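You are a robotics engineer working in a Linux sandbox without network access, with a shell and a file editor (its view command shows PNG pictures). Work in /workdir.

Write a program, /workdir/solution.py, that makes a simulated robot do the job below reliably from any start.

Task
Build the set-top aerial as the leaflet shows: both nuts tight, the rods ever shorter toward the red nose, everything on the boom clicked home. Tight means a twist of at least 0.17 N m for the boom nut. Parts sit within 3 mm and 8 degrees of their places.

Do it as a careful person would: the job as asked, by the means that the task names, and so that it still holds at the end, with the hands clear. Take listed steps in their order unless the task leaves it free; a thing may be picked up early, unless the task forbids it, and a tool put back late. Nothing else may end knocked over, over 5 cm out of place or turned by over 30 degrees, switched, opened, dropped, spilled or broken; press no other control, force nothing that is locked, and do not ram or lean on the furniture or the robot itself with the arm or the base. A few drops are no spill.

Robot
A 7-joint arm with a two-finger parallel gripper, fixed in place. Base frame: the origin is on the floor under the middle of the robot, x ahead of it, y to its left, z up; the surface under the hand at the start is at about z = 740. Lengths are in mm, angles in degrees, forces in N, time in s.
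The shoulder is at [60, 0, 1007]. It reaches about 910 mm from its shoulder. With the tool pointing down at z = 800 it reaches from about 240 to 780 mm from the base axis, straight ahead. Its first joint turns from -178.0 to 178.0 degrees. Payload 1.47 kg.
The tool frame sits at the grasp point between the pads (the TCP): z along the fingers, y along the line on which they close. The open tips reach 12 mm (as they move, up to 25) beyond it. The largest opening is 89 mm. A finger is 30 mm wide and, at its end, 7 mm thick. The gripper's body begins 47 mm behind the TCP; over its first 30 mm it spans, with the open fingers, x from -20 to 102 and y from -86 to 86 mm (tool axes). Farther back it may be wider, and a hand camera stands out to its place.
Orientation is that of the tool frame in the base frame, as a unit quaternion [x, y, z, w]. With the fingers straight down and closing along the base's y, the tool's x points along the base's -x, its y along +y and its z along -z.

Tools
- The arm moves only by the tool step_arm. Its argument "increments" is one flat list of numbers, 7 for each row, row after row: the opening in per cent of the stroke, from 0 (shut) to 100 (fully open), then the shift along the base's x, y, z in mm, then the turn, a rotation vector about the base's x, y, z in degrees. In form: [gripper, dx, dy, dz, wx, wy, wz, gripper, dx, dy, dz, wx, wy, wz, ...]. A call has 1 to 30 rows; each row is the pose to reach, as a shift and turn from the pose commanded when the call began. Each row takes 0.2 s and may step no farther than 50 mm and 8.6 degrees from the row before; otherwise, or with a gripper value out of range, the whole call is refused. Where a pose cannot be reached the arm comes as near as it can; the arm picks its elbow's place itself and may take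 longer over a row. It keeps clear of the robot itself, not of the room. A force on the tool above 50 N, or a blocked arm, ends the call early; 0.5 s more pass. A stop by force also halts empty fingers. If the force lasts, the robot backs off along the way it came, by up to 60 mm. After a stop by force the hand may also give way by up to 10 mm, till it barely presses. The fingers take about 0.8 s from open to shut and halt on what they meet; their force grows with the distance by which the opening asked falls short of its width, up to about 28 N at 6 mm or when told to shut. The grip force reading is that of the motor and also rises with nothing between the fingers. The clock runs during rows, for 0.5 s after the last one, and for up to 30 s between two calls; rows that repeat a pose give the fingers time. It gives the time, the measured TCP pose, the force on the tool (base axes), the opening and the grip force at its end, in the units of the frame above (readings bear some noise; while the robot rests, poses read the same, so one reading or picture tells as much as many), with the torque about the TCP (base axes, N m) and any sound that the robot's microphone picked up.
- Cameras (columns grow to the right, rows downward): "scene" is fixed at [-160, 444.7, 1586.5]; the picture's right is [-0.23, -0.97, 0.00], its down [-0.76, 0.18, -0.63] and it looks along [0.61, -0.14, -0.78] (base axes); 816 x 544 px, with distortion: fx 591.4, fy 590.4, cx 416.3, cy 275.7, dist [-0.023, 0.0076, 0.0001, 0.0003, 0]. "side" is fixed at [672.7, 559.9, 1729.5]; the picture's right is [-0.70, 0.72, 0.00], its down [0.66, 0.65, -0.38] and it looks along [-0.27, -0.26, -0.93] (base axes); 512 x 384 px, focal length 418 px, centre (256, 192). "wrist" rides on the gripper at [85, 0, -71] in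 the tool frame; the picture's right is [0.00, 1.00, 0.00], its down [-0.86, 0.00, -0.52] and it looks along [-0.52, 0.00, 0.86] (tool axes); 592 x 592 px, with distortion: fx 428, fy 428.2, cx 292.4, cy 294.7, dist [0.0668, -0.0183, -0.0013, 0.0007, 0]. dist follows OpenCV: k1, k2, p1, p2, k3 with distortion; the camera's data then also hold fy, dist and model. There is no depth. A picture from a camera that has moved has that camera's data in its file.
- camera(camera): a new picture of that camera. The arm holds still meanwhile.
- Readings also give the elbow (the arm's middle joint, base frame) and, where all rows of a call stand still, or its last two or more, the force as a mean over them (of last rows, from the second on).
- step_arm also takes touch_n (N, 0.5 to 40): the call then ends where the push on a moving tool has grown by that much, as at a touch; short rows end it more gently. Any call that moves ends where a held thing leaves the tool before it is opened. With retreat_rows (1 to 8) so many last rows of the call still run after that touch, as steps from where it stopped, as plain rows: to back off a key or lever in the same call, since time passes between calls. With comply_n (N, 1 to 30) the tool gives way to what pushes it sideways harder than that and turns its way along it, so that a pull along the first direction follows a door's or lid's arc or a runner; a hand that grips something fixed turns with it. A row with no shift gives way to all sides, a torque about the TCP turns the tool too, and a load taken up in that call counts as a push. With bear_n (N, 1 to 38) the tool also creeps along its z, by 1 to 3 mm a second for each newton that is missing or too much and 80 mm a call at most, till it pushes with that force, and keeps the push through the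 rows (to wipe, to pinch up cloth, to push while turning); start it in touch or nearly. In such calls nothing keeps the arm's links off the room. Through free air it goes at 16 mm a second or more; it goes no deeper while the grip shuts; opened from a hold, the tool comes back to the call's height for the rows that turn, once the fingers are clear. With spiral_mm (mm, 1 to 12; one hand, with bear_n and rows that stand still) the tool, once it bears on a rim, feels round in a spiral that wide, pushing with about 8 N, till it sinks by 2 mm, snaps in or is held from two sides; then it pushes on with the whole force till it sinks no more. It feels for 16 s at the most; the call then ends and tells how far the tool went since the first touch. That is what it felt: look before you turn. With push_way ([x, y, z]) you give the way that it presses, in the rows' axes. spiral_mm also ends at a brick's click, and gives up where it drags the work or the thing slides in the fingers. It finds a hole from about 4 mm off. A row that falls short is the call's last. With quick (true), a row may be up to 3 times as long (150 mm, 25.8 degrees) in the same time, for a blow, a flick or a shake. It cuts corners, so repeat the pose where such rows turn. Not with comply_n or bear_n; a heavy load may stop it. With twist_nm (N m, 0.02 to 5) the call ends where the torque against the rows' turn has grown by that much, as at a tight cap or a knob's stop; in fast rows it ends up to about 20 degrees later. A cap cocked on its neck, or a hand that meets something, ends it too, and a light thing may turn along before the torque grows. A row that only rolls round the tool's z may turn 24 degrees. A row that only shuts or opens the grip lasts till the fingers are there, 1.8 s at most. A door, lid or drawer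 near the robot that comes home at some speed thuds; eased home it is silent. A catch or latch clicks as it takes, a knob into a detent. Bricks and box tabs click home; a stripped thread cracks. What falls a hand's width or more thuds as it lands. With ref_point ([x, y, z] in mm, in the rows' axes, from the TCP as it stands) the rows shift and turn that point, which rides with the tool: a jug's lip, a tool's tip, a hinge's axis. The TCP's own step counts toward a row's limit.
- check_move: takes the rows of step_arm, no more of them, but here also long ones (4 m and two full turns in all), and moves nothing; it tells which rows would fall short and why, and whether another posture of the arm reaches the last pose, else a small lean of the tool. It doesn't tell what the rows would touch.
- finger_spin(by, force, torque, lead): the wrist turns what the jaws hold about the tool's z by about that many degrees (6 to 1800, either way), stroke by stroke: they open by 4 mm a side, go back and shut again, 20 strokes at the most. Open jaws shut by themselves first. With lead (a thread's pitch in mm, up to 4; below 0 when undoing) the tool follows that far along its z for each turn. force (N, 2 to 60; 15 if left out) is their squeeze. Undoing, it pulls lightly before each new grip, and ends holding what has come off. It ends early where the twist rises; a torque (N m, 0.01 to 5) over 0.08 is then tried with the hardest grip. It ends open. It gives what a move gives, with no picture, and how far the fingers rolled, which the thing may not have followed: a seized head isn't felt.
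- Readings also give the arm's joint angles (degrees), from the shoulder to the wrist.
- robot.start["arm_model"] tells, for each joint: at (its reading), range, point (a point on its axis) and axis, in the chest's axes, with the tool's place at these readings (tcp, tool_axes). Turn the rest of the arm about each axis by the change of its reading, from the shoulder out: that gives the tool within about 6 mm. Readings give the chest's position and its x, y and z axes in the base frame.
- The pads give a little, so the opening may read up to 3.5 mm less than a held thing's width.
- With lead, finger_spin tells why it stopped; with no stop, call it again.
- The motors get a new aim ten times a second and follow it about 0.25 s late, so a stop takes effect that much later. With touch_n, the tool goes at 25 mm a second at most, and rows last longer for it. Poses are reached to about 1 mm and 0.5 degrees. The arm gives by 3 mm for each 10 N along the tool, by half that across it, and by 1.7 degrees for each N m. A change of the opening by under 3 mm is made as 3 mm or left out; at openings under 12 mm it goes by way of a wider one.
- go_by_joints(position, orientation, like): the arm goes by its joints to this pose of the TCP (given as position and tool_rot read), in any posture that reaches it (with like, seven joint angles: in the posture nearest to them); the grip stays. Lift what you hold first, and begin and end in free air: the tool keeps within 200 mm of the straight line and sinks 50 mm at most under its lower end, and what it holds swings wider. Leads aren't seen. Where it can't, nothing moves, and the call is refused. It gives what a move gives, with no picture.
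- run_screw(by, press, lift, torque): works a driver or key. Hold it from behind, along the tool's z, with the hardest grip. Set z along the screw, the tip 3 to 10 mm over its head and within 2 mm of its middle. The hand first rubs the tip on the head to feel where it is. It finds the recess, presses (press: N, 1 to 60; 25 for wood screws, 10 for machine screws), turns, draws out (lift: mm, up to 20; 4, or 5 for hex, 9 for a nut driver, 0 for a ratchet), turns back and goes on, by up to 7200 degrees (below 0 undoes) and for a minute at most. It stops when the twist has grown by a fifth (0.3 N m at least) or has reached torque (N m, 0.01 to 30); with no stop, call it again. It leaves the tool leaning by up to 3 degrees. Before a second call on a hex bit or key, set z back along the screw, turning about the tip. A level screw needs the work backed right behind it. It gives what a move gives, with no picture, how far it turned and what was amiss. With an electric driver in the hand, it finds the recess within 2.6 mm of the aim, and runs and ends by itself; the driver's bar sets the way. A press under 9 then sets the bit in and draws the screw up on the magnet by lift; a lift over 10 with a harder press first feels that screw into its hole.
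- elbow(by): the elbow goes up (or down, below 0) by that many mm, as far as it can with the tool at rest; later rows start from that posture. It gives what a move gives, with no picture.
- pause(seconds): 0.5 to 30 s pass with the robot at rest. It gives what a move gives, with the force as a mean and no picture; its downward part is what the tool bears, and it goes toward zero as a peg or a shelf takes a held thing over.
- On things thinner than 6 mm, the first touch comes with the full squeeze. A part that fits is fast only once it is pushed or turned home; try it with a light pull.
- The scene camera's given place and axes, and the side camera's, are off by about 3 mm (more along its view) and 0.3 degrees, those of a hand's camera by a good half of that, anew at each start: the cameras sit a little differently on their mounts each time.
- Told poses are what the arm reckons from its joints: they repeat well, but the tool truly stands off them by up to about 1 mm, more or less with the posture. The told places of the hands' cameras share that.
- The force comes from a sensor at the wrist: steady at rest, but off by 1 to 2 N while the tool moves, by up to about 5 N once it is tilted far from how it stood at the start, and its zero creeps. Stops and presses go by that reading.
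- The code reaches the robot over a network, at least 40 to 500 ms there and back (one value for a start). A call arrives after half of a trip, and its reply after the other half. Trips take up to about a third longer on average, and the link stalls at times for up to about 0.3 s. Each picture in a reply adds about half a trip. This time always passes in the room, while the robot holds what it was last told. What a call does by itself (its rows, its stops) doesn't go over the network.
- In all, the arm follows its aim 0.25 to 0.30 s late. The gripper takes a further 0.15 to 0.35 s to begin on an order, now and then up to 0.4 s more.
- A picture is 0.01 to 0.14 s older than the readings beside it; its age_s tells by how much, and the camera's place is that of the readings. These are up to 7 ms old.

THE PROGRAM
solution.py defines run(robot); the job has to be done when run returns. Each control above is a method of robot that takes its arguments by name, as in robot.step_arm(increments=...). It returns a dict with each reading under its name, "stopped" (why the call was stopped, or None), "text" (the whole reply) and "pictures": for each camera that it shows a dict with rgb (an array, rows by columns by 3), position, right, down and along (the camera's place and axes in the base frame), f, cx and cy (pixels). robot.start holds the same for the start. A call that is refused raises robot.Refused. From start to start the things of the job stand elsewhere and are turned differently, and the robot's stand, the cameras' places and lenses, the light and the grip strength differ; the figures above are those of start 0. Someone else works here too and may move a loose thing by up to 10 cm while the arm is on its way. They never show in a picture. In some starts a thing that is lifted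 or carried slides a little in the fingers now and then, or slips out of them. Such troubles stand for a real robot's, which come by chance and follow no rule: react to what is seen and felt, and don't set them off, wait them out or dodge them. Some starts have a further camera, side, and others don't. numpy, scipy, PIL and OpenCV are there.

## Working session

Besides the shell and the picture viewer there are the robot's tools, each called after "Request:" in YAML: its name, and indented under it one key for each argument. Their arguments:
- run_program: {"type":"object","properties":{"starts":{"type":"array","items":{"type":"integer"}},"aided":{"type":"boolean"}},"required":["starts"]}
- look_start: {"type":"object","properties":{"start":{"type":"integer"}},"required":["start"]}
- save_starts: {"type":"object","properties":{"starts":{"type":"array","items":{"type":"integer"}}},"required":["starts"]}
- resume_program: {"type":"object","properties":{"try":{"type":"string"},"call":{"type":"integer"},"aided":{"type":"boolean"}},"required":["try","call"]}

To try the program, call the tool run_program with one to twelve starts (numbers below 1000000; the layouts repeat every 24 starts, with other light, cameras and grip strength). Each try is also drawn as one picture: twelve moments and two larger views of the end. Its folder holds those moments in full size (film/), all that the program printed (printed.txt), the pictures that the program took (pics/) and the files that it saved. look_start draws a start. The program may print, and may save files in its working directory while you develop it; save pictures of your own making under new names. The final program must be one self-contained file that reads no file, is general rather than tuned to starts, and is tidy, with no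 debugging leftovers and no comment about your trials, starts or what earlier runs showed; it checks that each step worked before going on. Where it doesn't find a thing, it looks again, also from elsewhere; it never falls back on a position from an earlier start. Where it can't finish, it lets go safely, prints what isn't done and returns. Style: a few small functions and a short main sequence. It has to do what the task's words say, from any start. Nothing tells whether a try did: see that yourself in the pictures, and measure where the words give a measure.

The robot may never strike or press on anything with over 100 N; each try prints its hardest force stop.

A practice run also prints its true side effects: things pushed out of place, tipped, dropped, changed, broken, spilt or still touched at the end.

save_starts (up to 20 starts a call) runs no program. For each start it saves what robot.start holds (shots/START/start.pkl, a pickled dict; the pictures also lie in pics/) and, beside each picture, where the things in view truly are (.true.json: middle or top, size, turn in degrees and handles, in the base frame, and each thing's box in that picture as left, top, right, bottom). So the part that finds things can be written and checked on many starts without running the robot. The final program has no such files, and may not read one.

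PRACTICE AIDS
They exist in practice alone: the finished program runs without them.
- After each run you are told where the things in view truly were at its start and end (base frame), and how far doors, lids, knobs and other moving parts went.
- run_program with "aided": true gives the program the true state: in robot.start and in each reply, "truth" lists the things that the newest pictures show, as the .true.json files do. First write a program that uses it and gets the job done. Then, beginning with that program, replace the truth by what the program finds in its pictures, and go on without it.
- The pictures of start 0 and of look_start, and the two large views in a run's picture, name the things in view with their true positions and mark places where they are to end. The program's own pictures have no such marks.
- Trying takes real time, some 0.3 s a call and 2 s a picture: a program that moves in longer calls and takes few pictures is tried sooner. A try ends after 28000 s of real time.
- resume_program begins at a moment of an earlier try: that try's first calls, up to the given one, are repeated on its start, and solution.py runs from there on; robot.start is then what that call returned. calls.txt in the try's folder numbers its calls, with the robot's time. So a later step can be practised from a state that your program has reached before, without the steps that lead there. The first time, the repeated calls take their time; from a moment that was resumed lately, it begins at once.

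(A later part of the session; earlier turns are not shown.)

```bash
cd /workdir && cat src/h_plan.py
```

```text
# ---------------------------------------------------------------- grips and places

Grip = collections.namedtuple("Grip", "tool width gap cost")
Grip.__doc__ = "The tool's pose in a part's frame, the width held, the opening to come with, a cost."
ROOM_NEEDED, AMPLE_ROOM, HOVER, OFF_CENTRE, RUN_UP = 1.5, 4, 40, 20, 4
TILTS = (0, 15, -15, 30, -30, 45)
ESCAPES = [0 * X] + [way * far for far in (40, 90, 150) for way in circle(X, Y, 8)]


def tool_at(anchor, closing, tilt, depth, width, aside=0):
    """The tool coming from above with its tips so far past an anchor; a tilt lifts the camera."""
    pose, across = shift(anchor), unit(np.cross(Z, closing))
    pose[:3, :3] = np.transpose([across, closing, np.cross(across, closing)])
    return pose @ turn(Y, tilt) @ shift(aside, 0, depth - tip_reach(width))


def hovering(tool):
    return tool @ shift(0, 0, -HOVER)


def mounting_grips(name):
    """The grips from above that leave the fingers room where the part goes; leaning adds reach."""
    tips, widths, offsets = {
        "pillar": (22, dict.fromkeys(range(0, 180, 15), 20), (0,)),
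        "nut": (4.5, dict.fromkeys(range(0, 180, 15), 24), (0,)),
        "boom": (3, {90: 20}, (0, -25, 25, -45, 45)),
        "box": (18, {90: 33.6}, (0,)),
        "lid": (7.5, {90: 34, 0: 24}, (0,)),
        "reflector": (35, {0: 6.8}, (0,)),
    }.get(name, (19.3, {0: 18}, (0,)))
    tilts = (0, 8, -8) if name == "reflector" else (0,)
    return [Grip(tool_at((x, 0, tips), turn(Z, yaw + flip)[:3, 0], tilt, 0, width), width, width + spare,
                 abs(x) / 10 + abs(tilt) + cost)
            for (yaw, width), flip, x, tilt in itertools.product(widths.items(), (0, 180), offsets, tilts)
            for spare, cost in ((13, 0), (9, 1), (6, 3))]


def bar_holds(part, pose):
    """Anchor, closing way, depth, width and cost of the holds on a bar beside its saddle."""
    level, end = unit(np.cross(pose[:3, 1], Z)), part.shape.high[1] - 14
    heights = (BAR_HEIGHT,) if part.name in RODS else (22.6, 57.6)
    for z, y, side, lean, depth in itertools.product(heights, {34, 46, min(70, end), end}, (1, -1),
                                                     (0, 10, -10, 15, -15, 20, -20, 30, -30), (5, 3, 1.5)):
        yield (carry(pose, (0, side * y, z)), turn(pose[:3, 1], lean)[:3, :3] @ level, depth, 6.8,
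               OFF_CENTRE + abs(lean) / 15 + y / 30 + 5 / depth)


def face_holds(part, pose):
    """The same for the holds across a part's body."""
    shape = part.shape
    if part.name == "reflector" and is_upright(pose):
        yield carry(pose, (0, 0, 57.6)), pose[:3, 0], 20, 6.8, 0
    body = shape.corners[np.abs(shape.corners[:, 1]) < 18]
    low, high = body.min(0), body.max(0)
    top = pose[2, :3] @ shape.core + np.abs(pose[2, :3]) @ shape.halves[0] + pose[2, 3]
    for way in [Z, *(circle(X, Y, 24)[:12] if shape.round[0].any() else (X, Y))]:
        width, slant = (high - low)[np.abs(way).argmax()], abs(pose[2, :3] @ way)
        anchor = carry(pose, shape.core + way * (way @ ((low + high) / 2 - shape.core)))
        if slant < 0.55 and width < 65 and not (part.has_bar and way[1]):
            yield from ((anchor, pose[:3, :3] @ way, depth, width, slant * 6 + 0.8 + (9 - depth) ** 2 / 30)
                        for depth in (9, 6, 3, 0, -3, -5.5) if anchor[2] - depth < top - 3)


def moving_grips(part, pose):
    """All sorts of grips on a part that lies like this, the plainest first.

    Tilted fingers take a bar with their low corners; where there is no room, their edges take any part.
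    """
    holds = [*face_holds(part, pose), *(bar_holds(part, pose) if part.has_bar else ())]
    grips, to_part = [], inv(pose)
    for (anchor, closing, depth, width, cost), flip, tilt in itertools.product(holds, (1, -1), TILTS):
        for aside in (9 * np.sign(tilt),) if cost > OFF_CENTRE else (0, 11, -11):
            tool = to_part @ tool_at(anchor, closing * flip, tilt, depth, width, aside)
            grips += [Grip(tool, width, width + spare, cost + abs(tilt) / 12 + 4 * (abs(aside) > 9) - spare / 5)
                      for spare in (13, 7, 4.5)]
    return sorted(grips, key=lambda grip: grip.cost)


def pushers(part, way):
    """Grips that hold nothing: a finger tip low behind a part, to push it this way. An open hand reaches under things."""
    cloud, base = part.cloud, part.cloud[:, 2].min()
    for aside, lean, side, yaw, gap in itertools.product((0, 9, -9), (0, 20, 45, -20), (0, 20, -20), range(0, 360, 90), (0, 55)):
        if (not gap or (lean > 0 and yaw % 180)) and (not aside or yaw % 180):
            hand, tool = hand_shape(gap), turn(Z, heading(way)) @ turn(Y, -lean) @ turn(X, side) @ down(yaw)
            tip = carry(tool, (aside, -np.sign(tool[2, 1]) * gap * 0.56, tip_reach(gap)))
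            tool = shift(*(part.place - tip)[:2], base + 3 - carry(tool, hand.corners)[:, 2].min()) @ tool
            enter, leave = hand.crossings(carry(inv(tool), cloud), -way[None] @ tool[:3, :3], 0)
            contacts = np.where(leave > enter, enter, np.inf).min(1)
            if contacts.min() < 10 and cloud[contacts.argmin(), 2] < base + 22:
                yield Grip(inv(part.pose) @ shift(way * (contacts.min() - RUN_UP)) @ tool, gap, gap, 0)


def unlike(pairs, count):
    """The first few pairs whose grips differ by more than their depth and opening."""
    kept = []
    for pair in pairs:
        if not any(alike(pair[0].tool, other, 5, 5) for other in kept):
            kept.append(pair[0].tool)
            yield pair
            if len(kept) == count:
                return


def better_attitudes(part, pose):
    """Lists of attitudes nearer to upright, the best first, each with how far the hand may dip under the part.

    A part left a little short of an attitude tips into it by itself; a flat one only from very near it.
    The hand can dip beside the board, or if the part is let go just above it.
    """
    attitude = shift(-pose[:3, 3]) @ pose
    ups = [attitude[:3, 2] * way for way in ((1, -1) if part.name in EITHER_WAY_UP else (1,))]
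    tilt = min(angle(up, Z) for up in ups)
    shorts = (0, 8, 15)[:0 if tilt > 135 else 1 if tilt < 30 else 3 if part.name in RODS else 2]
    for dip, short in itertools.product((0, BOARD_THICKNESS), shorts):
        yield [turn(unit(np.cross(up, Z)), angle(up, Z) - short) @ attitude for up in ups if angle(up, Z) < 135], dip
    if tilt > 135:
        axes = [attitude[:3, k] * way for k in ((1,) if part.has_bar else (0, 1)) for way in (1, -1)]
        tries = list(itertools.product((0, 12, 24, 32), (0, BOARD_THICKNESS), (0,)))
        for short, dip, drop in tries[:4] + [(12, 15, 7), (12, 14, 14)] if part.name in ("nut", "lid") else tries:
            yield [shift(Z * drop) @ turn(axis, tilt - 90 - short) @ attitude for axis in axes
                   if angle((turn(axis, tilt - 90) @ attitude)[:3, 2], Z) < 100], dip


class Room:
    """What the hand and a part in it have to keep clear of."""

    def __init__(self, scene, part, to_come=()):
        self.scene, self.arm, self.board, self.part, self.ceiling = scene, scene.arm, scene.board, part, scene.ceiling
        self.points = np.concatenate([scene.fixtures, *to_come, *(other.cloud for other in scene.known([part]))])
        self.loose = np.concatenate([np.zeros((0, 3)), *(other.cloud for other in scene.known([part]) if not other.mounted)])

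    def distance(self, shape, pose, points, most=8):
        local = pose[:3, :3].T @ points.T - (pose[:3, 3] @ pose[:3, :3])[:, None]
        near = ((local > shape.low[:, None] - most) & (local < shape.high[:, None] + most)).all(0)
        return shape.distances(local[:, near].T).min(initial=most)

    def headroom(self, tool, *gaps):
        """How far the hand stays above the floor and in front of the leaflet behind the board."""
        corners = carry(tool, np.concatenate([hand_shape(gap).corners for gap in gaps]))
        return min((corners[:, 2] - self.board.floor(corners)).min(), self.board.before_leaflet(corners))

    def hand_room(self, grip, pose):
        """The room round the hand when it takes the part at this pose; 0 if it can't."""
        tool = pose @ grip.tool
        if (self.headroom(tool, grip.gap, grip.width) < ROOM_NEEDED
                or self.distance(hand_shape(grip.gap), grip.tool, self.part.shape.cloud) < ROOM_NEEDED
                or self.distance(hand_shape(grip.width), grip.tool, self.part.shape.cloud) < -1):
            return 0
        room = self.distance(hand_shape(grip.gap), tool, self.points)
        failures = sum(alike(tool, other, 8, 20) for other in self.scene.failed_grasps)
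        return room if room > ROOM_NEEDED and failures < 2 and self.arm.reaches(tool) else 0

    def apart(self):
        """The points that the part doesn't touch as it lies."""
        return self.points[self.part.shape.distances(carry(inv(self.part.pose), self.points)).min(1) > 2]

    def clear(self, grip, loaded, points, *stations):
        """Whether the hand, with the part or without it, can go through these stations."""
        hand = hand_shape(grip.width if loaded else grip.gap)
        return all(self.distance(hand, step, points) > ROOM_NEEDED
                   and (not loaded or self.distance(self.part.shape, step @ inv(grip.tool), self.apart) > 0.5)
                   for a, b in zip(stations, stations[1:]) for step in between(a, b, 12))

    def way_out(self, grip, pose, loaded):
        """Stations that take the hand, with the part or without it, to where it can rise freely."""
        tool, points = pose @ grip.tool, self.points if loaded else np.r_[self.points, carry(pose, self.part.shape.cloud)]
        clear = functools.partial(self.clear, grip, loaded, points)
        for first in (shift(Z * 5) @ tool, shift(Z * 2) @ tool) if loaded else (hovering(tool),):
            for aside in ESCAPES if clear(tool, first) else ():
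                out = shift(aside) @ first
                if (clear(first, out, self.arm.raised(out, self.ceiling)) and self.arm.reaches(out)
                        and (top := self.arm.overhead(out, self.ceiling + 30)) and clear(out, top[0])):
                    return first, out
        return None

    def can_take(self, grip, pose, room=ROOM_NEEDED):
        return (self.hand_room(grip, pose) > room
                and self.way_out(grip, pose, False) and self.way_out(grip, pose, True))

    def mounting_grip(self, pose, seats):
        """The best grip with which the part can be taken from a pose to one of its seats, or None."""
        if angle(pose[:3, 2], Z) > 12:
            return None
        rated = [(min(room, 5) - grip.cost - 3 * self.scene.hidden(self.part, pose, hovering(pose @ grip.tool)), grip)
                 for grip in mounting_grips(self.part.name) if (room := self.hand_room(grip, pose)) > ROOM_NEEDED]
        rated.sort(key=lambda pair: -pair[0])
        return next((grip for _, grip in rated if self.can_take(grip, pose)
                     and any(self.arm.reaches(shift(Z * 36) @ seat @ grip.tool) for seat in seats)), None)

    def spots(self):
        """Free places on the board within easy reach, the roomiest first."""
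        grid = self.board.area(-22, 12).reshape(-1, 3)
        radius = np.linalg.norm((grid - self.arm.kinematics.shoulder)[:, :2], axis=1)
        room = cKDTree(self.points[self.points[:, 2] > self.board.top + 2, :2]).query(grid[:, :2])[0]
        rating = (np.minimum(room, 65) + np.minimum(-self.board.overhang(grid), 55)
                  - np.maximum(np.abs(radius - 500) - 100, 0) / 3)
        if self.part:
            rating -= np.linalg.norm(grid - self.part.place, axis=1) / 14
        rim = self.board.overhang(grid) > -26
        return [spot for chosen, count in ((room > 28, 20), (rim & (room > 28), 12))
                for spot in distinct(zip(rating[chosen], grid[chosen]), 40)[:count]]

    def dip(self, grip, attitude):
        """How far under the part, in this attitude, the hand needs room."""
        hand = np.r_[hand_shape(grip.gap).corners, hand_shape(grip.width).corners]
        return (carry(attitude, self.part.shape.cloud)[:, 2].min() + ROOM_NEEDED + 0.5
                - carry(attitude @ grip.tool, hand)[:, 2].min())

    def suited(self, grips, attitudes, dip):
        """The grips with which the part can be set down in some of the attitudes, each with those."""
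        pairs = ((grip, [attitude for attitude in attitudes if self.dip(grip, attitude) <= dip]) for grip in grips)
        return (pair for pair in pairs if pair[1])

    def turning_grips(self, attitude):
        """A few grips with which the part, left in this attitude, can be turned nearer to upright."""
        lying = settled(self.part.shape, attitude, [0])
        grips = [grip for grip in moving_grips(self.part, lying) if self.dip(grip, lying) <= 0]
        choices = (list(unlike(self.suited(grips, *option), 8)) for option in better_attitudes(self.part, lying))
        return [grip for grip, _ in next(filter(None, choices), [])]

    def resting_poses(self, grip, attitude, berth):
        """Where the part, held like this, can be set down in an attitude, so far from other loose parts."""
        shape, support = self.part.shape, BATTEN * (self.part.name == "boom")
        things = self.points[self.points[:, 2] > self.board.top + support + 2]
        laid = shift(*-carry(attitude, shape.core)[:2], 0) @ dropped(shape, attitude, [support + attitude[2, 3]])
        for spot, yaw in itertools.product(self.spots, sorted(range(-180, 180, 30), key=abs)):
            pose = shift(spot) @ turn(Z, heading(self.board.pose[:, 1]) - heading(laid[:3, 1]) + yaw) @ laid
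            if (self.headroom(pose @ grip.tool, grip.gap, grip.width) > ROOM_NEEDED
                    and self.distance(shape, pose, things) > 4 and self.distance(shape, pose, self.loose, berth + 1) > berth
                    and self.arm.reaches(shift(Z * 220) @ pose @ grip.tool) and self.can_take(grip, pose, 3)):
                yield pose

    def stopover(self, grip, attitude, berth, seats):
        """A resting pose from which the part can be mounted, or else turned further; or None."""
        turning = functools.cache(lambda: self.turning_grips(attitude))
        for pose in itertools.islice(self.resting_poses(grip, attitude, berth), 60):
            lying = settled(self.part.shape, pose, [self.board.top])
            if (self.mounting_grip(lying, seats) if is_upright(lying)
                    else any(self.can_take(other, lying, AMPLE_ROOM + 2) for other in turning())):
                return pose
        return None

    def grips(self):
        return [grip for grip in moving_grips(self.part, self.part.pose)
                if self.headroom(self.part.pose @ grip.tool, grip.gap, grip.width) > ROOM_NEEDED]

    def best_grips(self):
        """An upright part is best taken by its middle; one that has tipped over may need any grip."""
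        return [grip for grip in self.grips if grip.cost < OFF_CENTRE / 2 or not is_upright(self.part.pose)]

    def hems_in(self, seats):
        pose = self.part.pose
        return not (self.mounting_grip(pose, seats) or any(self.can_take(grip, pose, 2.5) for grip in self.best_grips))

    def rearrangement(self, seats, later):
        """A grip, and a pose to set the part down in, that bring it closer to being mountable; or None."""
        pose = self.part.pose
        unturned = [([shift(-pose[:3, 3]) @ pose], dip) for dip in (0, BOARD_THICKNESS)]
        options = [*better_attitudes(self.part, pose), *unturned * (not is_upright(pose))]
        demands = ((self.best_grips, AMPLE_ROOM, 25), (self.best_grips, ROOM_NEEDED, 25), (self.grips, ROOM_NEEDED, 6))
        verdicts = {}

        def takeable(grip, room):
            if id(grip) not in verdicts:
                verdicts[id(grip)] = self.hand_room(grip, pose) if self.can_take(grip, pose) else 0
            return verdicts[id(grip)] > room

        for (grips, room, berth), (attitudes, dip) in itertools.product(demands, options):
            pairs = (pair for pair in self.suited(grips, attitudes, dip) if takeable(pair[0], room))
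            for grip, choice in unlike(pairs, 12 if dip else 6):
                for attitude in choice:
                    if (rest := later.stopover(grip, attitude, berth, seats)) is not None:
                        return grip, rest
        return None

    def slides(self):
        """The shifts that the part is free to make on what it lies on, and that leave it easier to take; best first."""
        part, foot, base, rated = self.part, self.scene.foot, self.part.cloud[:, 2].min(), []
        things = cKDTree(self.points[self.points[:, 2] > base + 3, :2])
        plain = [grip for grip, _ in unlike(zip(self.grips, self.grips), 12)]

        def ease(slide):
            return (min(things.query((part.place + slide)[:2])[0], 35) - norm(slide) / 20
                    + 30 * any(self.can_take(grip, shift(slide) @ part.pose, 3) for grip in plain))

        for way in circle(X, Y, 16):
            for slide in np.arange(6, 103, 8)[:, None] * way:
                place = at_level(part.place + slide, foot.place[2])
                if (self.distance(part.shape, shift(slide + Z * 1.5) @ part.pose, self.apart) < 0.5
                        or self.board.overhang(place) > max(self.board.overhang(part.place), -25)
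                        or (base > self.board.top + 9 and not foot.covers(place, -5))):
                    break
                rated.append((ease(slide), slide))
        now = ease(0 * X)
        return [slide for rating, slide in sorted(rated, key=lambda pair: -pair[0]) if rating > now + 2]

    def shove(self):
        """A finger's pose behind the part, and a shift that pushes the part further into the open; or None."""
        pose, ready = self.part.pose, {}
        for slide in self.slides():
            way = unit(slide).round(4)
            if tuple(way) not in ready:
                ready[tuple(way)] = [grip for grip in pushers(self.part, way)
                                     if self.hand_room(grip, pose) and self.way_out(grip, pose, False)]
            for grip in ready[tuple(way)]:
                end = shift(slide + way * RUN_UP) @ pose @ grip.tool
                if (self.clear(grip, False, self.points, pose @ grip.tool, end) and self.arm.reaches(end)
                        and self.headroom(end, grip.gap) > ROOM_NEEDED):
                    return grip, slide
        return None
```

```bash
cd /workdir && cat src/i_handle.py src/j_build.py
```

```text
# ---------------------------------------------------------------- taking and moving parts

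class Handler:
    """Takes parts, sets them down and finds them again."""

    def __init__(self, robot):
        self.arm = Arm(robot)
        self.scene = Scene(self.arm)
        self.grip = self.hold = self.origin = self.last_grasp = None

    def locate(self, name):
        """The loose parts of this name, after a new look at whatever is in doubt."""
        scene = self.scene
        if any(part.mounted and part.doubted for part in scene.parts):
            scene.find_aerial()
        if sought := [part for part in scene.parts if part.doubted or (part.name == name and part.pose is None)]:
            scene.search(sought)
        if not (found := [part for part in scene.known() if part.name == name and not part.mounted]):
            raise GiveUp(f"the {name} is nowhere to be seen")
        return found

    def way_out(self, part, grip, pose, loaded):
        straight = shift(Z * 5) @ pose @ grip.tool if loaded else hovering(pose @ grip.tool)
        return Room(self.scene, part).way_out(grip, pose, loaded) or [straight, straight]

    def grasp(self, part, grip):
        """Looks at a part from close by and shuts the fingers on it."""
        arm, scene = self.arm, self.scene
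        hover, aside = self.way_out(part, grip, part.pose, False)
        arm.opening, self.last_grasp = opening(grip.gap), part.pose @ grip.tool
        arm.travel(aside, scene.ceiling)
        try:
            arm.follow(hover, pace=15, touch_n=6)
            if not scene.hidden(part, part.pose, hover):
                scene.refresh(part, scene.look())
            tool = part.pose @ grip.tool
            arm.follow(tool @ shift(0, 0, 20 - HOVER), pace=12, touch_n=5)
            arm.move(tool, pace=4, touch_n=4)
            if norm(arm.pose[:3, 3] - tool[:3, 3]) > 2:
                raise Setback("the fingers met something")
            arm.fingers(0)
            NOTE("gripped", part.name, arm.gap, grip.width, (arm.pose - tool)[:3, 3].round(1))
            if not -4 < arm.gap - grip.width < 3:
                raise Setback("the fingers missed it")
        except Setback:
            part.doubted = True
            arm.fingers(grip.gap)
            arm.move(hover, aside, pace=20)
            raise
        miss = carry(inv(arm.pose), tool[:3, 3]) * (1, 0, 1)
        self.grip, self.hold, self.origin = grip, shift(miss) @ inv(grip.tool), part.pose
        scene.in_hand, arm.load = part, carry(self.hold, part.shape.sparse)

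    def take(self, part, grip):
        """Grasps a part and lifts it clear of what is round it."""
        self.grasp(part, grip)
        near, aside = self.way_out(part, grip, part.pose, True)
        self.arm.follow(near, pace=15)
        self.arm.follow(aside, pace=15, touch_n=7)
        if self.arm.move(shift(Z * 25) @ aside, pace=5, touch_n=6):
            raise Setback("it did not come away freely")

    def let_go(self, gap):
        arm, part = self.arm, self.scene.in_hand
        part.pose = arm.pose @ self.hold
        arm.fingers(gap)
        self.scene.in_hand, arm.load = None, np.zeros((0, 3))

    def trail(self, tool):
        """Draws a bar that has swung down in the fingers over the board, so that it comes level again."""
        arm, height = self.arm, self.arm.pose[2, 3] - tool[2, 3]
        heavy_side = unit(tool[:3, 0] * (1, 1, 0)) * np.sign(carry(self.hold, self.scene.in_hand.shape.middle)[0])
        arc = [shift(height * (heavy_side * (1 - np.sin(t)) + Z * np.cos(t))) @ tool for t in np.radians(range(0, 90, 8))]
        NOTE("trail", height)
        arm.move(shift(Z * 15) @ arm.pose, shift(Z * 15) @ arc[0], *arc, pace=5, touch_n=12)

    def set_down(self, pose):
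        """Lowers the held part till it touches, and draws the hand away."""
        arm, scene, part = self.arm, self.scene, self.scene.in_hand
        grip = self.grip._replace(tool=inv(self.hold))
        tool, (near, aside) = pose @ grip.tool, self.way_out(part, grip, pose, True)
        arm.travel((arm.overhead(aside, scene.relief) or [aside])[0], scene.relief)
        self.check_hold()
        lowest = shift(Z * -3) @ dropped(part.shape, pose, [TABLE]) @ grip.tool
        touched = arm.move(aside, near, pace=5, touch_n=4) or arm.move(lowest, pace=3, touch_n=4)
        NOTE("set down", part.name, (arm.pose - tool)[:3, 3].round(1), arm.reading["stopped"])
        self.check_hold()
        unsure = angle(pose[:3, 2], Z) > 3 or arm.pose[2, 3] > tool[2, 3] + 3
        if arm.pose[2, 3] > tool[2, 3] + 10 and np.abs(arm.load).max() > 60:
            self.trail(tool)
        if not touched or arm.pose[2, 3] > tool[2, 3] + 20:
            scene.fixtures = np.r_[scene.fixtures, carry(pose, part.shape.cloud) + Z * 5]
            raise Setback("it does not rest on the board there")
        self.let_go(grip.gap)
        flat = scene.laid_flat(part.name, part.pose)
        part.doubted = unsure or flat is None
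        arm.follow(*self.way_out(part, grip, part.pose, False), pace=10)
        part.pose, part.flat = (part.pose if flat is None else flat), flat is not None

    def rearrange(self, part, seats, to_come=()):
        """Moves a part to where it is easier to take, and rights it if it can; tells whether it did."""
        if not (plan := Room(self.scene, part).rearrangement(seats, Room(self.scene, part, to_come))):
            NOTE("no way", part.name, WHERE(self.scene, part))
            return False
        grip, pose = plan
        NOTE("rearrange", part.name, WHERE(self.scene, part), ">", round(angle(pose[:3, 2], Z)), "lean", round(angle((part.pose @ grip.tool)[:3, 2], -Z)), round(angle((pose @ grip.tool)[:3, 2], -Z)), grip[1:3], grip.tool[:3, 3].round(), carry(inv(self.scene.board.pose), pose[:3, 3]).round())
        self.take(part, grip)
        self.set_down(pose)
        return True

    def shove(self, part):
        """Pushes a part that can't be taken into the open with a finger; tells whether there was a way to."""
        arm = self.arm
        if not (plan := Room(self.scene, part).shove()):
            return False
        grip, slide = plan
        start, (hover, aside) = part.pose @ grip.tool, self.way_out(part, grip, part.pose, False)
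        NOTE("shove", part.name, WHERE(self.scene, part), "lean", round(angle(start[:3, 2], -Z)), grip.gap, carry(turn(Z, 45), slide).round())
        arm.opening, self.last_grasp = opening(grip.gap), start
        arm.travel(aside, self.scene.ceiling)
        part.doubted = True
        if stopped := arm.move(hover, start, pace=5, touch_n=4):
            self.scene.failed_grasps.append(start)
        else:
            stopped = arm.move(shift(slide + unit(slide) * RUN_UP) @ start, pace=4, touch_n=5)
            part.pose = shift((arm.pose - start)[:3, 3] * (1, 1, 0) - unit(slide) * RUN_UP) @ part.pose
            arm.move(start, pace=10)
        NOTE("shoved", stopped)
        arm.follow(hover, aside, pace=15)
        return True

    def holds(self):
        return self.arm.gap > self.grip.width - 5

    def check_hold(self):
        if not self.holds():
            raise Setback("it slipped out of the fingers")

    def free_hand(self):
        """After a setback: puts down the part that is still held, or notes where it fell."""
        arm, scene, part = self.arm, self.scene, self.scene.in_hand
        for trial in range(4):
            if scene.in_hand and not arm.rows([arm.pose] * 4) and self.holds():
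                attitude = shift(-self.origin[:3, 3]) @ self.origin
                others = Room(scene, part).resting_poses(self.grip, attitude, 8)
                with contextlib.suppress(Setback):
                    self.set_down(next(others, self.origin) if trial else self.origin)
        if scene.in_hand:
            if self.holds():
                arm.move(shift(Z * (TABLE - arm.aim[2, 3])) @ arm.aim, pace=4, touch_n=4)
            self.let_go(self.grip.gap)
            part.pose, part.doubted = dropped(part.shape, part.pose, [scene.board.top]), True


# ---------------------------------------------------------------- building

CLIPPED = ("lid", *SEATS)
SIGHT = 24
THREAD_PITCH, NUT_TORQUE, HARDEST_PUSH = 1.0, 0.35, 32


class Builder(Handler):
    """Mounts parts on the foot."""

    def outlook(self, steps):
        return [carry(self.scene.seats(step)[0], SHAPES[step.name].cloud) for step in steps]

    def make_way(self, step):
        """Moves a loose part that this step would hem in; tells whether there was one."""
        coming, first = self.outlook([step]), STEPS.index(step)
        for k, later in enumerate(STEPS[first:]):
            for part in self.scene.known():
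                if (part.name == later.name != step.name and not part.mounted
                        and np.linalg.norm((coming[0] - part.place)[:, :2], axis=1).min() < 70
                        and Room(self.scene, part, coming).hems_in(self.scene.seats(later))
                        and self.rearrange(part, self.scene.seats(later), self.outlook(STEPS[first:first + k]))):
                    return True
        return False

    def clear_round(self, part):
        """Moves a loose neighbour away from a part that can't be taken; tells whether there was one."""
        gaps = {other: cKDTree(part.cloud).query(other.cloud)[0].min()
                for other in self.scene.known([part]) if not other.mounted}
        return any(self.rearrange(other, self.scene.seats(next(step for step in STEPS if step.name == other.name)))
                   for other in sorted(gaps, key=gaps.get) if gaps[other] < 22)

    def handiest(self, name, tools):
        """Which of the tool's poses leaves the wrist the most room; a nut needs it for turning."""
        joints = [self.arm.kinematics.solve(shift(Z * 36) @ tool) for tool in tools]
        return int(np.argmin([999 if q is None else abs(q[6] + 135 * (name == "nut")) for q in joints]))

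    def line_up(self, step, way):
        """Measures the held part and its base in one picture; gives the tool's pose at the seat."""
        arm, scene = self.arm, self.scene
        for _ in range(3):
            view = scene.look()
            self.hold = scene.measure_hold(self.hold, view)
            scene.refresh(scene.named(step.base)[0], view)
            home = self.scene.seats(step)[way] @ inv(self.hold)
            above = shift(Z * (step.entry + SIGHT)) @ home
            if alike(above, arm.pose, 3, 1.5):
                break
            arm.follow(above)
        return home

    def aim_at(self, entry):
        """Goes to a pose, and makes up for some of what the arm misses it by."""
        arm = self.arm
        arm.follow(entry, pace=5, touch_n=4)
        miss = np.r_[entry[:2, 3] - arm.pose[:2, 3], 0, turn_between(arm.pose, entry)]
        NOTE("miss", miss.round(2))
        if norm(miss) > 0.6:
            arm.rows([nudge(arm.aim, miss / 2, arm.aim[:3, 3])])

    def lower(self, home, slack):
        """Lowers the held part over its guide, feeling round if it meets the rim; tells whether it got there."""
        arm = self.arm
        for trial in range(3):
            arm.move(shift(Z * (home[2, 3] - 3 - arm.aim[2, 3])) @ arm.aim, pace=3, touch_n=3)
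            NOTE("lowered", round(arm.pose[2, 3] - home[2, 3], 1), carry(inv(home), arm.pose[:3, 3])[:2].round(2), arm.force)
            self.check_hold()
            if arm.pose[2, 3] < home[2, 3] + slack:
                return True
            if trial == 1:
                arm.rows([arm.aim] * 5, bear_n=8, spiral_mm=3)
                NOTE("spiral", arm.reading["stopped"], arm.reading.get("the tool went since the first touch"))
                arm.move(arm.pose)
        return False

    def press(self, rest):
        """Presses straight down till a clip snaps in, and eases off to a light push; tells whether one did."""
        arm, clips = self.arm, self.arm.clips
        for _ in range(14):
            push = arm.force - rest
            if arm.clips > clips or push[2] > HARDEST_PUSH:
                break
            arm.rows([shift(0.3 * push[0], 0.3 * push[1], -3) @ arm.aim] * 2)
        snapped = arm.clips > clips
        NOTE("pressed", snapped, push.round(1), arm.pose[:3, 3])
        arm.move(shift(Z * -1.8 * snapped) @ arm.pose, pace=4)
        return snapped

    def press_on(self, part):
        """Checks that a clipped part is in its place, and presses it down with the finger tips."""
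        arm, scene, gap = self.arm, self.scene, 12 * (part.name in ("box", "lid"))
        tools = [part.pose @ tool_at(Z * part.shape.high[2], way, 0, 0, gap) for way in (X, -X)]
        tool, arm.opening, part.mounted = tools[self.handiest(part.name, tools)], opening(gap), False
        arm.travel(hovering(tool), scene.ceiling)
        scene.sight(part, scene.look(), ON_SEAT)
        rest = arm.force
        arm.move(shift(Z * -3) @ tool, pace=4, touch_n=4)
        self.press(rest)
        arm.follow(hovering(tool), pace=10)
        part.mounted = True

    def clipped(self):
        return [part for part in self.scene.parts if part.mounted and part.name in CLIPPED]

    def secure(self, place):
        """If a clip was heard to pop, presses on the clipped parts, the nearest first, till it has snapped again."""
        for part in sorted(self.clipped(), key=lambda part: norm(part.place - place)):
            if self.arm.clips < len(self.clipped()):
                NOTE("secure", part.name, self.arm.clips)
                self.press_on(part)
        self.arm.clips = len(self.clipped())

    def holds_fast(self, rest):
        """Tries the held part with a light pull."""
        arm, start = self.arm, self.arm.pose
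        for _ in range(12):
            if (arm.force - rest)[2] < -2.5 or arm.pose[2, 3] > start[2, 3] + 2.5:
                break
            arm.rows([shift(Z) @ arm.aim] * 2)
        fast = (arm.force - rest)[2] < -2.5 and arm.pose[2, 3] < start[2, 3] + 1.5
        NOTE("pull", fast, arm.force - rest, arm.pose[2, 3] - start[2, 3])
        arm.move(start)
        return fast

    def start_thread(self, rest):
        """Turns the nut most of a turn onto its stud; tells whether the thread has caught."""
        arm, start = self.arm, self.arm.aim
        stud = (arm.pose @ self.hold)[:3, 3]
        arm.move(*(nudge(start, np.r_[0, 0, -1.5 - THREAD_PITCH * degrees / 360, 0, 0, -degrees], stud)
                   for degrees in range(0, 281, 40)), twist_nm=0.25)
        NOTE("thread", arm.reading["stopped"], arm.force, arm.pose[:3, 3] - start[:3, 3])
        arm.move(arm.pose)
        return self.holds_fast(rest)

    def tighten(self, nut):
        """Spins a nut down its stud till the twist rises."""
        arm = self.arm
        for _ in range(5):
            over = shift(nut.pose[:3, 3] + Z * (6 + tip_reach(24))) @ down(heading(-arm.pose[:3, 0]))
            arm.follow(over, pace=4, touch_n=5)
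            reading = arm.call("finger_spin", by=900, force=15, torque=NUT_TORQUE, lead=0.1)
            NOTE("spin", reading["fingers rolled"], reading["stopped"], reading["position"])
            if "twist" in (reading["stopped"] or ""):
                return
        raise Setback("the nut does not get tight")

    def fasten(self, step, home):
        """Takes the held part down to its seat and makes it fast there; tells whether it is."""
        rest = self.arm.force
        if step.name == "nut":
            return self.lower(home, 11) and self.start_thread(rest)
        return (self.lower(home, min(4, step.entry / 2))
                and (step.name not in CLIPPED or self.press(rest) or self.holds_fast(rest)))

    def insert(self, step):
        """Brings the held part onto its seat; it backs off and aims anew if the part won't go."""
        arm = self.arm
        way = self.handiest(step.name, [seat @ inv(self.hold) for seat in self.scene.seats(step)])
        for _ in range(4):
            arm.travel(shift(Z * (step.entry + SIGHT)) @ self.scene.seats(step)[way] @ inv(self.hold), self.scene.relief)
            home = self.line_up(step, way)
            self.aim_at(shift(Z * (step.entry + 3)) @ home)
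            if self.fasten(step, home):
                NOTE("home", step.name, carry(inv(home), arm.pose[:3, 3]).round(2))
                return
            if arm.move(shift(Z * (home[2, 3] + step.entry + 10 - arm.aim[2, 3])) @ arm.aim, pace=3, touch_n=7):
                arm.move(arm.pose)
                self.let_go(self.grip.width + 4)
                raise Setback("it is stuck")
        raise Setback("it does not go on")

    def finish(self, step, part):
        """Lets go of a part on its seat, tightens it if it is a nut, and checks that it stays."""
        arm, scene = self.arm, self.scene
        self.let_go(self.grip.width + (3.5 if step.name in RODS else 6))
        part.pose, part.flat = min(self.scene.seats(step), key=lambda seat: norm(turn_between(seat, part.pose))), True
        if step.name == "nut":
            self.tighten(part)
        arm.follow(shift(Z * HOVER) @ arm.aim, pace=10)
        if scene.sight(part, scene.look(), ON_SEAT)[2, 3] > part.pose[2, 3] + 3:
            raise Setback("it has not stayed on its seat")
        NOTE("done", step.name, arm.clips)
        part.mounted = True
        self.secure(part.place)

    def settle(self, step, part):
        """Tries a part that already lies on its seat, and puts it on anew if it is loose."""
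        if step.name in CLIPPED:
            self.press_on(part)
            part.mounted = self.arm.clips >= len(self.clipped())
        if not part.mounted:
            grips = [grip._replace(gap=grip.width + (3.5 if step.name in RODS else 9))
                     for grip in mounting_grips(step.name) if not grip.cost]
            self.grasp(part, grips[self.handiest(step.name, [part.pose @ grip.tool for grip in grips])])
            home = shift(self.scene.seats(step)[0][:3, 3] - part.pose[:3, 3]) @ self.arm.pose
            if not (self.lower(home, 4) if step.base == "foot" else self.holds_fast(self.arm.force)):
                self.insert(step)
            self.finish(step, part)

    def advance(self, step, trial):
        """Mounts a step's part, or does something that has to come first."""
        parts, seats = self.locate(step.name), self.scene.seats(step)
        for part in parts:
            if self.scene.is_seated(step, part.pose):
                self.settle(step, part)
                return
        if self.make_way(step):
            return
        for part in parts:
            if grip := Room(self.scene, part).mounting_grip(part.pose, seats):
                self.take(part, grip)
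                self.insert(step)
                self.finish(step, part)
                return
        part = parts[trial % len(parts)]
        if not (self.rearrange(part, seats) or self.clear_round(part) or self.shove(part)):
            part.doubted = True

    def build(self):
        """Does the leaflet's steps in their order, with new tries after setbacks."""
        trials = collections.Counter()
        while to_do := self.scene.to_do():
            step = to_do[0]
            trials[step] += 1
            if trials[step] > 24:
                raise GiveUp(f"the {step.name} could not be mounted")
            self.last_grasp = None
            try:
                self.advance(step, trials[step])
            except Setback as setback:
                NOTE("SETBACK", step.name, setback, self.arm.reading["stopped"])
                if self.last_grasp is not None:
                    self.scene.failed_grasps.append(self.last_grasp)
                self.free_hand()

    def withdraw(self):
        """Empties the hand and lifts it clear of everything."""
        arm, scene = self.arm, self.scene
        with contextlib.suppress(Setback, GiveUp):
            self.free_hand()
        with contextlib.suppress(Setback):
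            arm.move(arm.raised(arm.aim, scene.ceiling + 60 if scene.board else 0))


def run(robot):
    builder = Builder(robot)
    HOOK(builder)
    try:
        builder.scene.survey()
        HOOK(builder)
        builder.build()
        print("The aerial is built.")
    except (Setback, GiveUp) as trouble:
        print(f"Stopped, since {trouble}. Not mounted: {', '.join(step.name for step in builder.scene.to_do())}.")
    builder.withdraw()
```

```bash
cd /workdir && echo "exec(open('/workdir/dev.py').read())" > solution.py && cat tpall.sh && cat lg.sh && cat src/e_bench.py src/f_find.py
```

```text
export OPENBLAS_NUM_THREADS=1; timeout 560 python3 tp.py $(seq 0 2 22) $1 > v/tp0.txt 2>&1 & timeout 560 python3 tp.py $(seq 1 2 23) $1 > v/tp1.txt 2>&1; wait; sort -n v/tp0.txt v/tp1.txt | sed 's/  */ /g; s/\[ /[/g; s/ 0>0//g; s/rod //g'
#!/bin/bash
# lg.sh RUN [pattern]
for d in /workdir/runs/$1*; do echo "== $d"; sed 's/array//g; s/np.float64//g; s/; the commanded pose.*one//; s/; the commanded pose.*got//; s/the force on the tool changed by as much as was asked/touch/; s/stopped in row/row/; s/  */ /g; s/\[ /[/g' $d/log.txt | grep -E "${2:-.}" | cut -c1-${3:-200}; done
# ---------------------------------------------------------------- the work table

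CELL = 3
SURROUND = 130
TABLE, BOARD_THICKNESS, BATTEN = 740, 8, 8
LEAFLET_SLOPE = np.radians(57)
GROUND = np.stack(np.meshgrid(np.arange(-300, 1000, CELL), np.arange(-900, 1000, CELL)), -1).astype(float)


def at_level(points, z):
    return np.concatenate([points[..., :2], np.full(points.shape[:-1] + (1,), float(z))], -1)


def colour_at(views, colour, points):
    """How much of a colour each view shows at each point; nan where it doesn't show the point."""
    flat = points.reshape(-1, 3)
    amounts = np.full((len(views), len(flat)), np.nan, np.float32)
    for amount, view in zip(amounts, views):
        pixels = np.rint(view.pixels(flat)).astype(int)
        shown = ((pixels >= 0) & (pixels < view.size)).all(1)
        columns, rows = pixels[shown].T
        amount[shown] = np.where(view.clear[rows, columns], view.maps[colour][rows, columns], np.nan)
    return amounts.reshape(len(views), *points.shape[:-1])


def agreed(views, colour, points):
    """How far the views agree that these points have a colour."""
    amounts = colour_at(views, colour, points)
    return np.nansum(amounts, 0) / (np.isfinite(amounts).sum(0) + 0.3)


def disc(diameter):
    return cv2.getStructuringElement(cv2.MORPH_ELLIPSE, (int(diameter / CELL) | 1,) * 2)


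def largest_patch(mask):
    count, labels, stats, _ = cv2.connectedComponentsWithStats(mask.astype(np.uint8))
    return (labels == 1 + stats[1:, cv2.CC_STAT_AREA].argmax()) if count > 1 else mask > 0


def rectangle(points, z):
    """The pose, x along the longer side, and the half sides of the rectangle round points."""
    middle, sides, yaw = cv2.minAreaRect(points[:, :2].astype(np.float32))
    return shift(*middle, z) @ turn(Z, yaw + 90 * (sides[1] > sides[0])), np.sort(sides)[::-1] / 2


class Board:
    """The blue board that the kit lies on; its y points away from the robot."""

    half = np.array([360.0, 163.0])

    def __init__(self, views, top):
        amounts = colour_at(views, "board", at_level(GROUND, top))
        blue = (np.nansum(amounts - 0.4, 0) / (np.isfinite(amounts).sum(0) + 0.5)).astype(np.float32)
        rough = max(self.match(blue, yaw) for yaw in range(0, 180, 3))[1]
        rating, yaw, cell = max(self.match(blue, rough + change) for change in np.arange(-2, 2.1, 0.25))
        NOTE("board", round(rating), yaw)
        if rating < 150:
            raise Setback("the board is not in sight")
        self.pose, self.top = shift(*GROUND.reshape(-1, 2)[cell], 0) @ turn(Z, yaw), top
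        self.pose = self.pose @ turn(Z, 180 * (self.pose[:2, 1] @ self.pose[:2, 3] < 0))

    def match(self, blue, yaw):
        """Where on a map of blueness the board's outline, turned so, fits best: rating, turn and cell."""
        offsets = np.stack(np.meshgrid(*[np.arange(-414, 415, CELL)] * 2), -1) @ turn(Z, yaw)[:2, :2]
        outside = (np.abs(offsets) - self.half).max(-1)
        template = np.where(np.abs(outside) < 15, -np.clip(outside / CELL, -1, 1), 0.05 * (outside < 0))
        rating = cv2.filter2D(blue, -1, template.astype(np.float32), borderType=cv2.BORDER_CONSTANT)
        return rating.max(), yaw, rating.argmax()

    def overhang(self, points):
        """How far points lie outside the board's rim; below 0 inside."""
        return (np.abs(carry(inv(self.pose), points)[..., :2]) - self.half).max(-1)

    def leaflet(self, points):
        """The height, under each point, of the slope on which the leaflet leans back from behind the board."""
        x, y, _ = carry(inv(self.pose), points).T
        return np.where(np.abs(x) < 260, TABLE + (y - self.half[1] - 20) * np.tan(LEAFLET_SLOPE), 0)

    def before_leaflet(self, points):
        """How far points stay in front of the leaflet."""
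        return (points[:, 2] - self.leaflet(points)).min() * np.cos(LEAFLET_SLOPE)

    def floor(self, points, inset=0):
        return self.top - BOARD_THICKNESS * (self.overhang(points) > -inset)

    def area(self, margin, spacing=CELL):
        """A grid of points over the board and so far round it."""
        x, y = (np.arange(-half - margin, half + margin + 1, spacing) for half in self.half)
        return carry(self.pose, np.stack(np.meshgrid(x, y, self.top), -1)[:, :, 0])


def lookouts(arm, point, distance, bearings):
    """For each bearing, counted from the arm's, a reachable pose whose camera faces the point."""
    poses = []
    for bearing in bearings:
        for lean in (0, -15, 15, -30):
            attitude = down(arm.bearing(point) + bearing) @ turn(Y, lean)
            camera = attitude @ CAMERA
            pose = shift(point - distance * camera[:3, 2] - camera[:3, 3]) @ attitude
            if arm.reaches(pose):
                poses.append(pose)
                break
    return poses


# ---------------------------------------------------------------- where parts may be

def caps(views, board):
    """The places of small red patches, where their rays from several views meet."""
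    rays, owners = [], []
    for k, view in enumerate(views):
        _, _, stats, centres = cv2.connectedComponentsWithStats(((view.maps["red"] > 0.5) & view.clear).view(np.uint8))
        centres = centres[1:][stats[1:, cv2.CC_STAT_AREA] >= 8]
        if len(centres):
            near = board.overhang(view.at_height(centres, board.top + 14)) < SURROUND
            rays += list(view.rays(centres)[near])
            owners += [k] * near.sum()
    rays, owners = np.reshape(rays, (-1, 3)), np.array(owners, int)
    eyes, heights = np.array([view.eye for view in views])[owners], np.arange(-6.0, 200)
    found = []
    for eye, ray in zip(eyes, rays):
        points = eye + ray * ((board.top + heights - eye[2]) / ray[2])[:, None]
        near = np.maximum(1 - (np.cross(points[:, None] - eyes, rays) ** 2).sum(2) / 3.5 ** 2, 0)
        votes = sum(near[:, owners == k].max(1) for k in set(owners)) - np.abs(heights - 14) / 200
        found.append((votes.max(), points[votes.argmax()]))
    return distinct(found, 6)


def distinct(rated_points, spacing):
    """The best of (rating, point) pairs that lie some way apart, best first."""
    kept = []
    for _, point in sorted(rated_points, key=lambda pair: -pair[0]):
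        if all(norm(point - other) > spacing for other in kept):
            kept.append(point)
    return kept


def lumps(views, colour, board, width):
    """The middles of lumps of a colour about this wide, at any height."""
    area, found = board.area(SURROUND), []
    for z in board.top + np.array([0, 9, 19, 29, 45, 65, 78, 92]):
        level = agreed(views, colour, at_level(area, z)).astype(np.float32)
        inner, outer = (cv2.GaussianBlur(level, (0, 0), width / CELL * k) for k in (0.25, 0.9))
        rating = inner - outer
        peaks = (rating == cv2.dilate(rating, disc(width))) & (inner > 0.55) & (rating > 0.2)
        found += zip(inner[peaks] + rating[peaks], at_level(area[peaks], z))
    return distinct(found, width)


def along(origin, way):
    """A pose whose y points this way and whose x is level."""
    pose, across = shift(origin), unit(np.cross(way, Z))
    pose[:3, :3] = np.transpose([across, unit(way), np.cross(across, unit(way))])
    return pose


def bar_guesses(name, views, board, known):
    length, height = (270, 22.6) if name == "reflector" else (RODS[name], BAR_HEIGHT)
    for one, two in itertools.combinations(caps(views, board), 2):
        if abs(norm(two - one) - (length - 5.5)) < 5:
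            line = one + (two - one) * np.r_[0.06:0.36:8j, 0.64:0.94:8j][:, None]
            if agreed(views, "metal", line).mean() > 0.4:
                for roll in (0, 90, 180, 270):
                    yield along((one + two) / 2, two - one) @ turn(Y, roll) @ shift(0, 0, -height)


def boom_guesses(name, views, board, known):
    ways = np.array([turn(Z, yaw) @ turn(Y, pitch) for yaw in range(0, 360, 2) for pitch in (0, -5, 5)])
    stripe = np.stack(np.meshgrid(np.linspace(-365, -20, 12), (0, -19, 19), 0), -1).reshape(3, 12, 3)
    found = []
    for nose in caps(views, board):
        metal = agreed(views, "metal", nose + np.einsum("wij,skj->wski", ways[:, :3, :3], stripe)).mean(2)
        rating = metal[:, 0] - metal[:, 1:].mean(1)
        found.append((rating.max(), shift(nose) @ ways[rating.argmax()]))
    for _, pose in sorted(found, key=lambda pair: -pair[0])[:3]:
        yield from (pose @ turn(X, roll) @ shift(-190, 0, -9) for roll in (0, 90))


def foot_guesses(name, views, board, known):
    area = board.area(0)
    dark = agreed(views, "iron", at_level(area, board.top + PLATE_TOP)) > 0.5
    dark = cv2.morphologyEx(dark.view(np.uint8), cv2.MORPH_CLOSE, disc(9))
    patch = largest_patch(cv2.morphologyEx(dark, cv2.MORPH_OPEN, disc(45)))
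    if patch.any():
        yield rectangle(area[patch], board.top)[0]


def lump_guesses(name, views, board, known):
    shape = SHAPES[name]
    if shape.round[0].any():
        attitudes = [turn(X, roll) for roll in ((0,) if name in EITHER_WAY_UP else (0, 180))]
        attitudes += [turn(Z, yaw) @ turn(Y, 90) for yaw in range(0, 360, 30)]
    else:
        attitudes = [turn(Z, yaw) @ turn(X, roll) for roll in (0, 180) for yaw in range(0, 180, 30)]
        attitudes += [turn(Z, yaw) @ turn(axis, 90) for axis in (X, Y) for yaw in range(0, 360, 30)]
    for colour in dict.fromkeys(shape.colours):
        solid, middles = shape.middles[shape.colours == colour][0], lumps(views, colour, board, 22)
        alikes = [part for part in known if colour in part.shape.colours]
        for middle in [point for point in middles if not any(part.covers(point, 3) for part in alikes)][:6]:
            yield from (shift(middle) @ attitude @ shift(-solid) for attitude in attitudes
                        if colour == shape.colours[0] or attitude[2, 2] < -0.5)


def guesses(name, views, board, known):
    """Rough poses of a part that the views suggest, leaving out the places of known parts."""
    finder = {"foot": foot_guesses, "boom": boom_guesses, "reflector": bar_guesses}.get(name, lump_guesses)
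    poses = (bar_guesses if name in RODS else finder)(name, views, board, known)
    return [pose for pose in poses if not any(part.covers(carry(pose, SHAPES[name].core), 1) for part in known)]


def closest(views, point, count):
    """The views that show a point from the least distance."""
    showing = [view for view in views if view.shows(point[None], 25)[0]]
    return sorted(showing or views, key=lambda view: norm(view.eye - point))[:count]


def dropped(shape, pose, floors):
    """The pose moved up or down onto the nearest of the floors."""
    drops = np.asarray(floors) - carry(pose, shape.cloud)[:, 2].min()
    return shift(Z * drops[np.abs(drops).argmin()]) @ pose


def settled(shape, pose, floors):
    """The pose tipped onto its nearest face, on the nearest of the floors."""
    up = pose[:3, np.abs(pose[2, :3]).argmax()]
    return dropped(shape, righted(pose, up * np.sign(up[2]), carry(pose, shape.middle)), floors)
```

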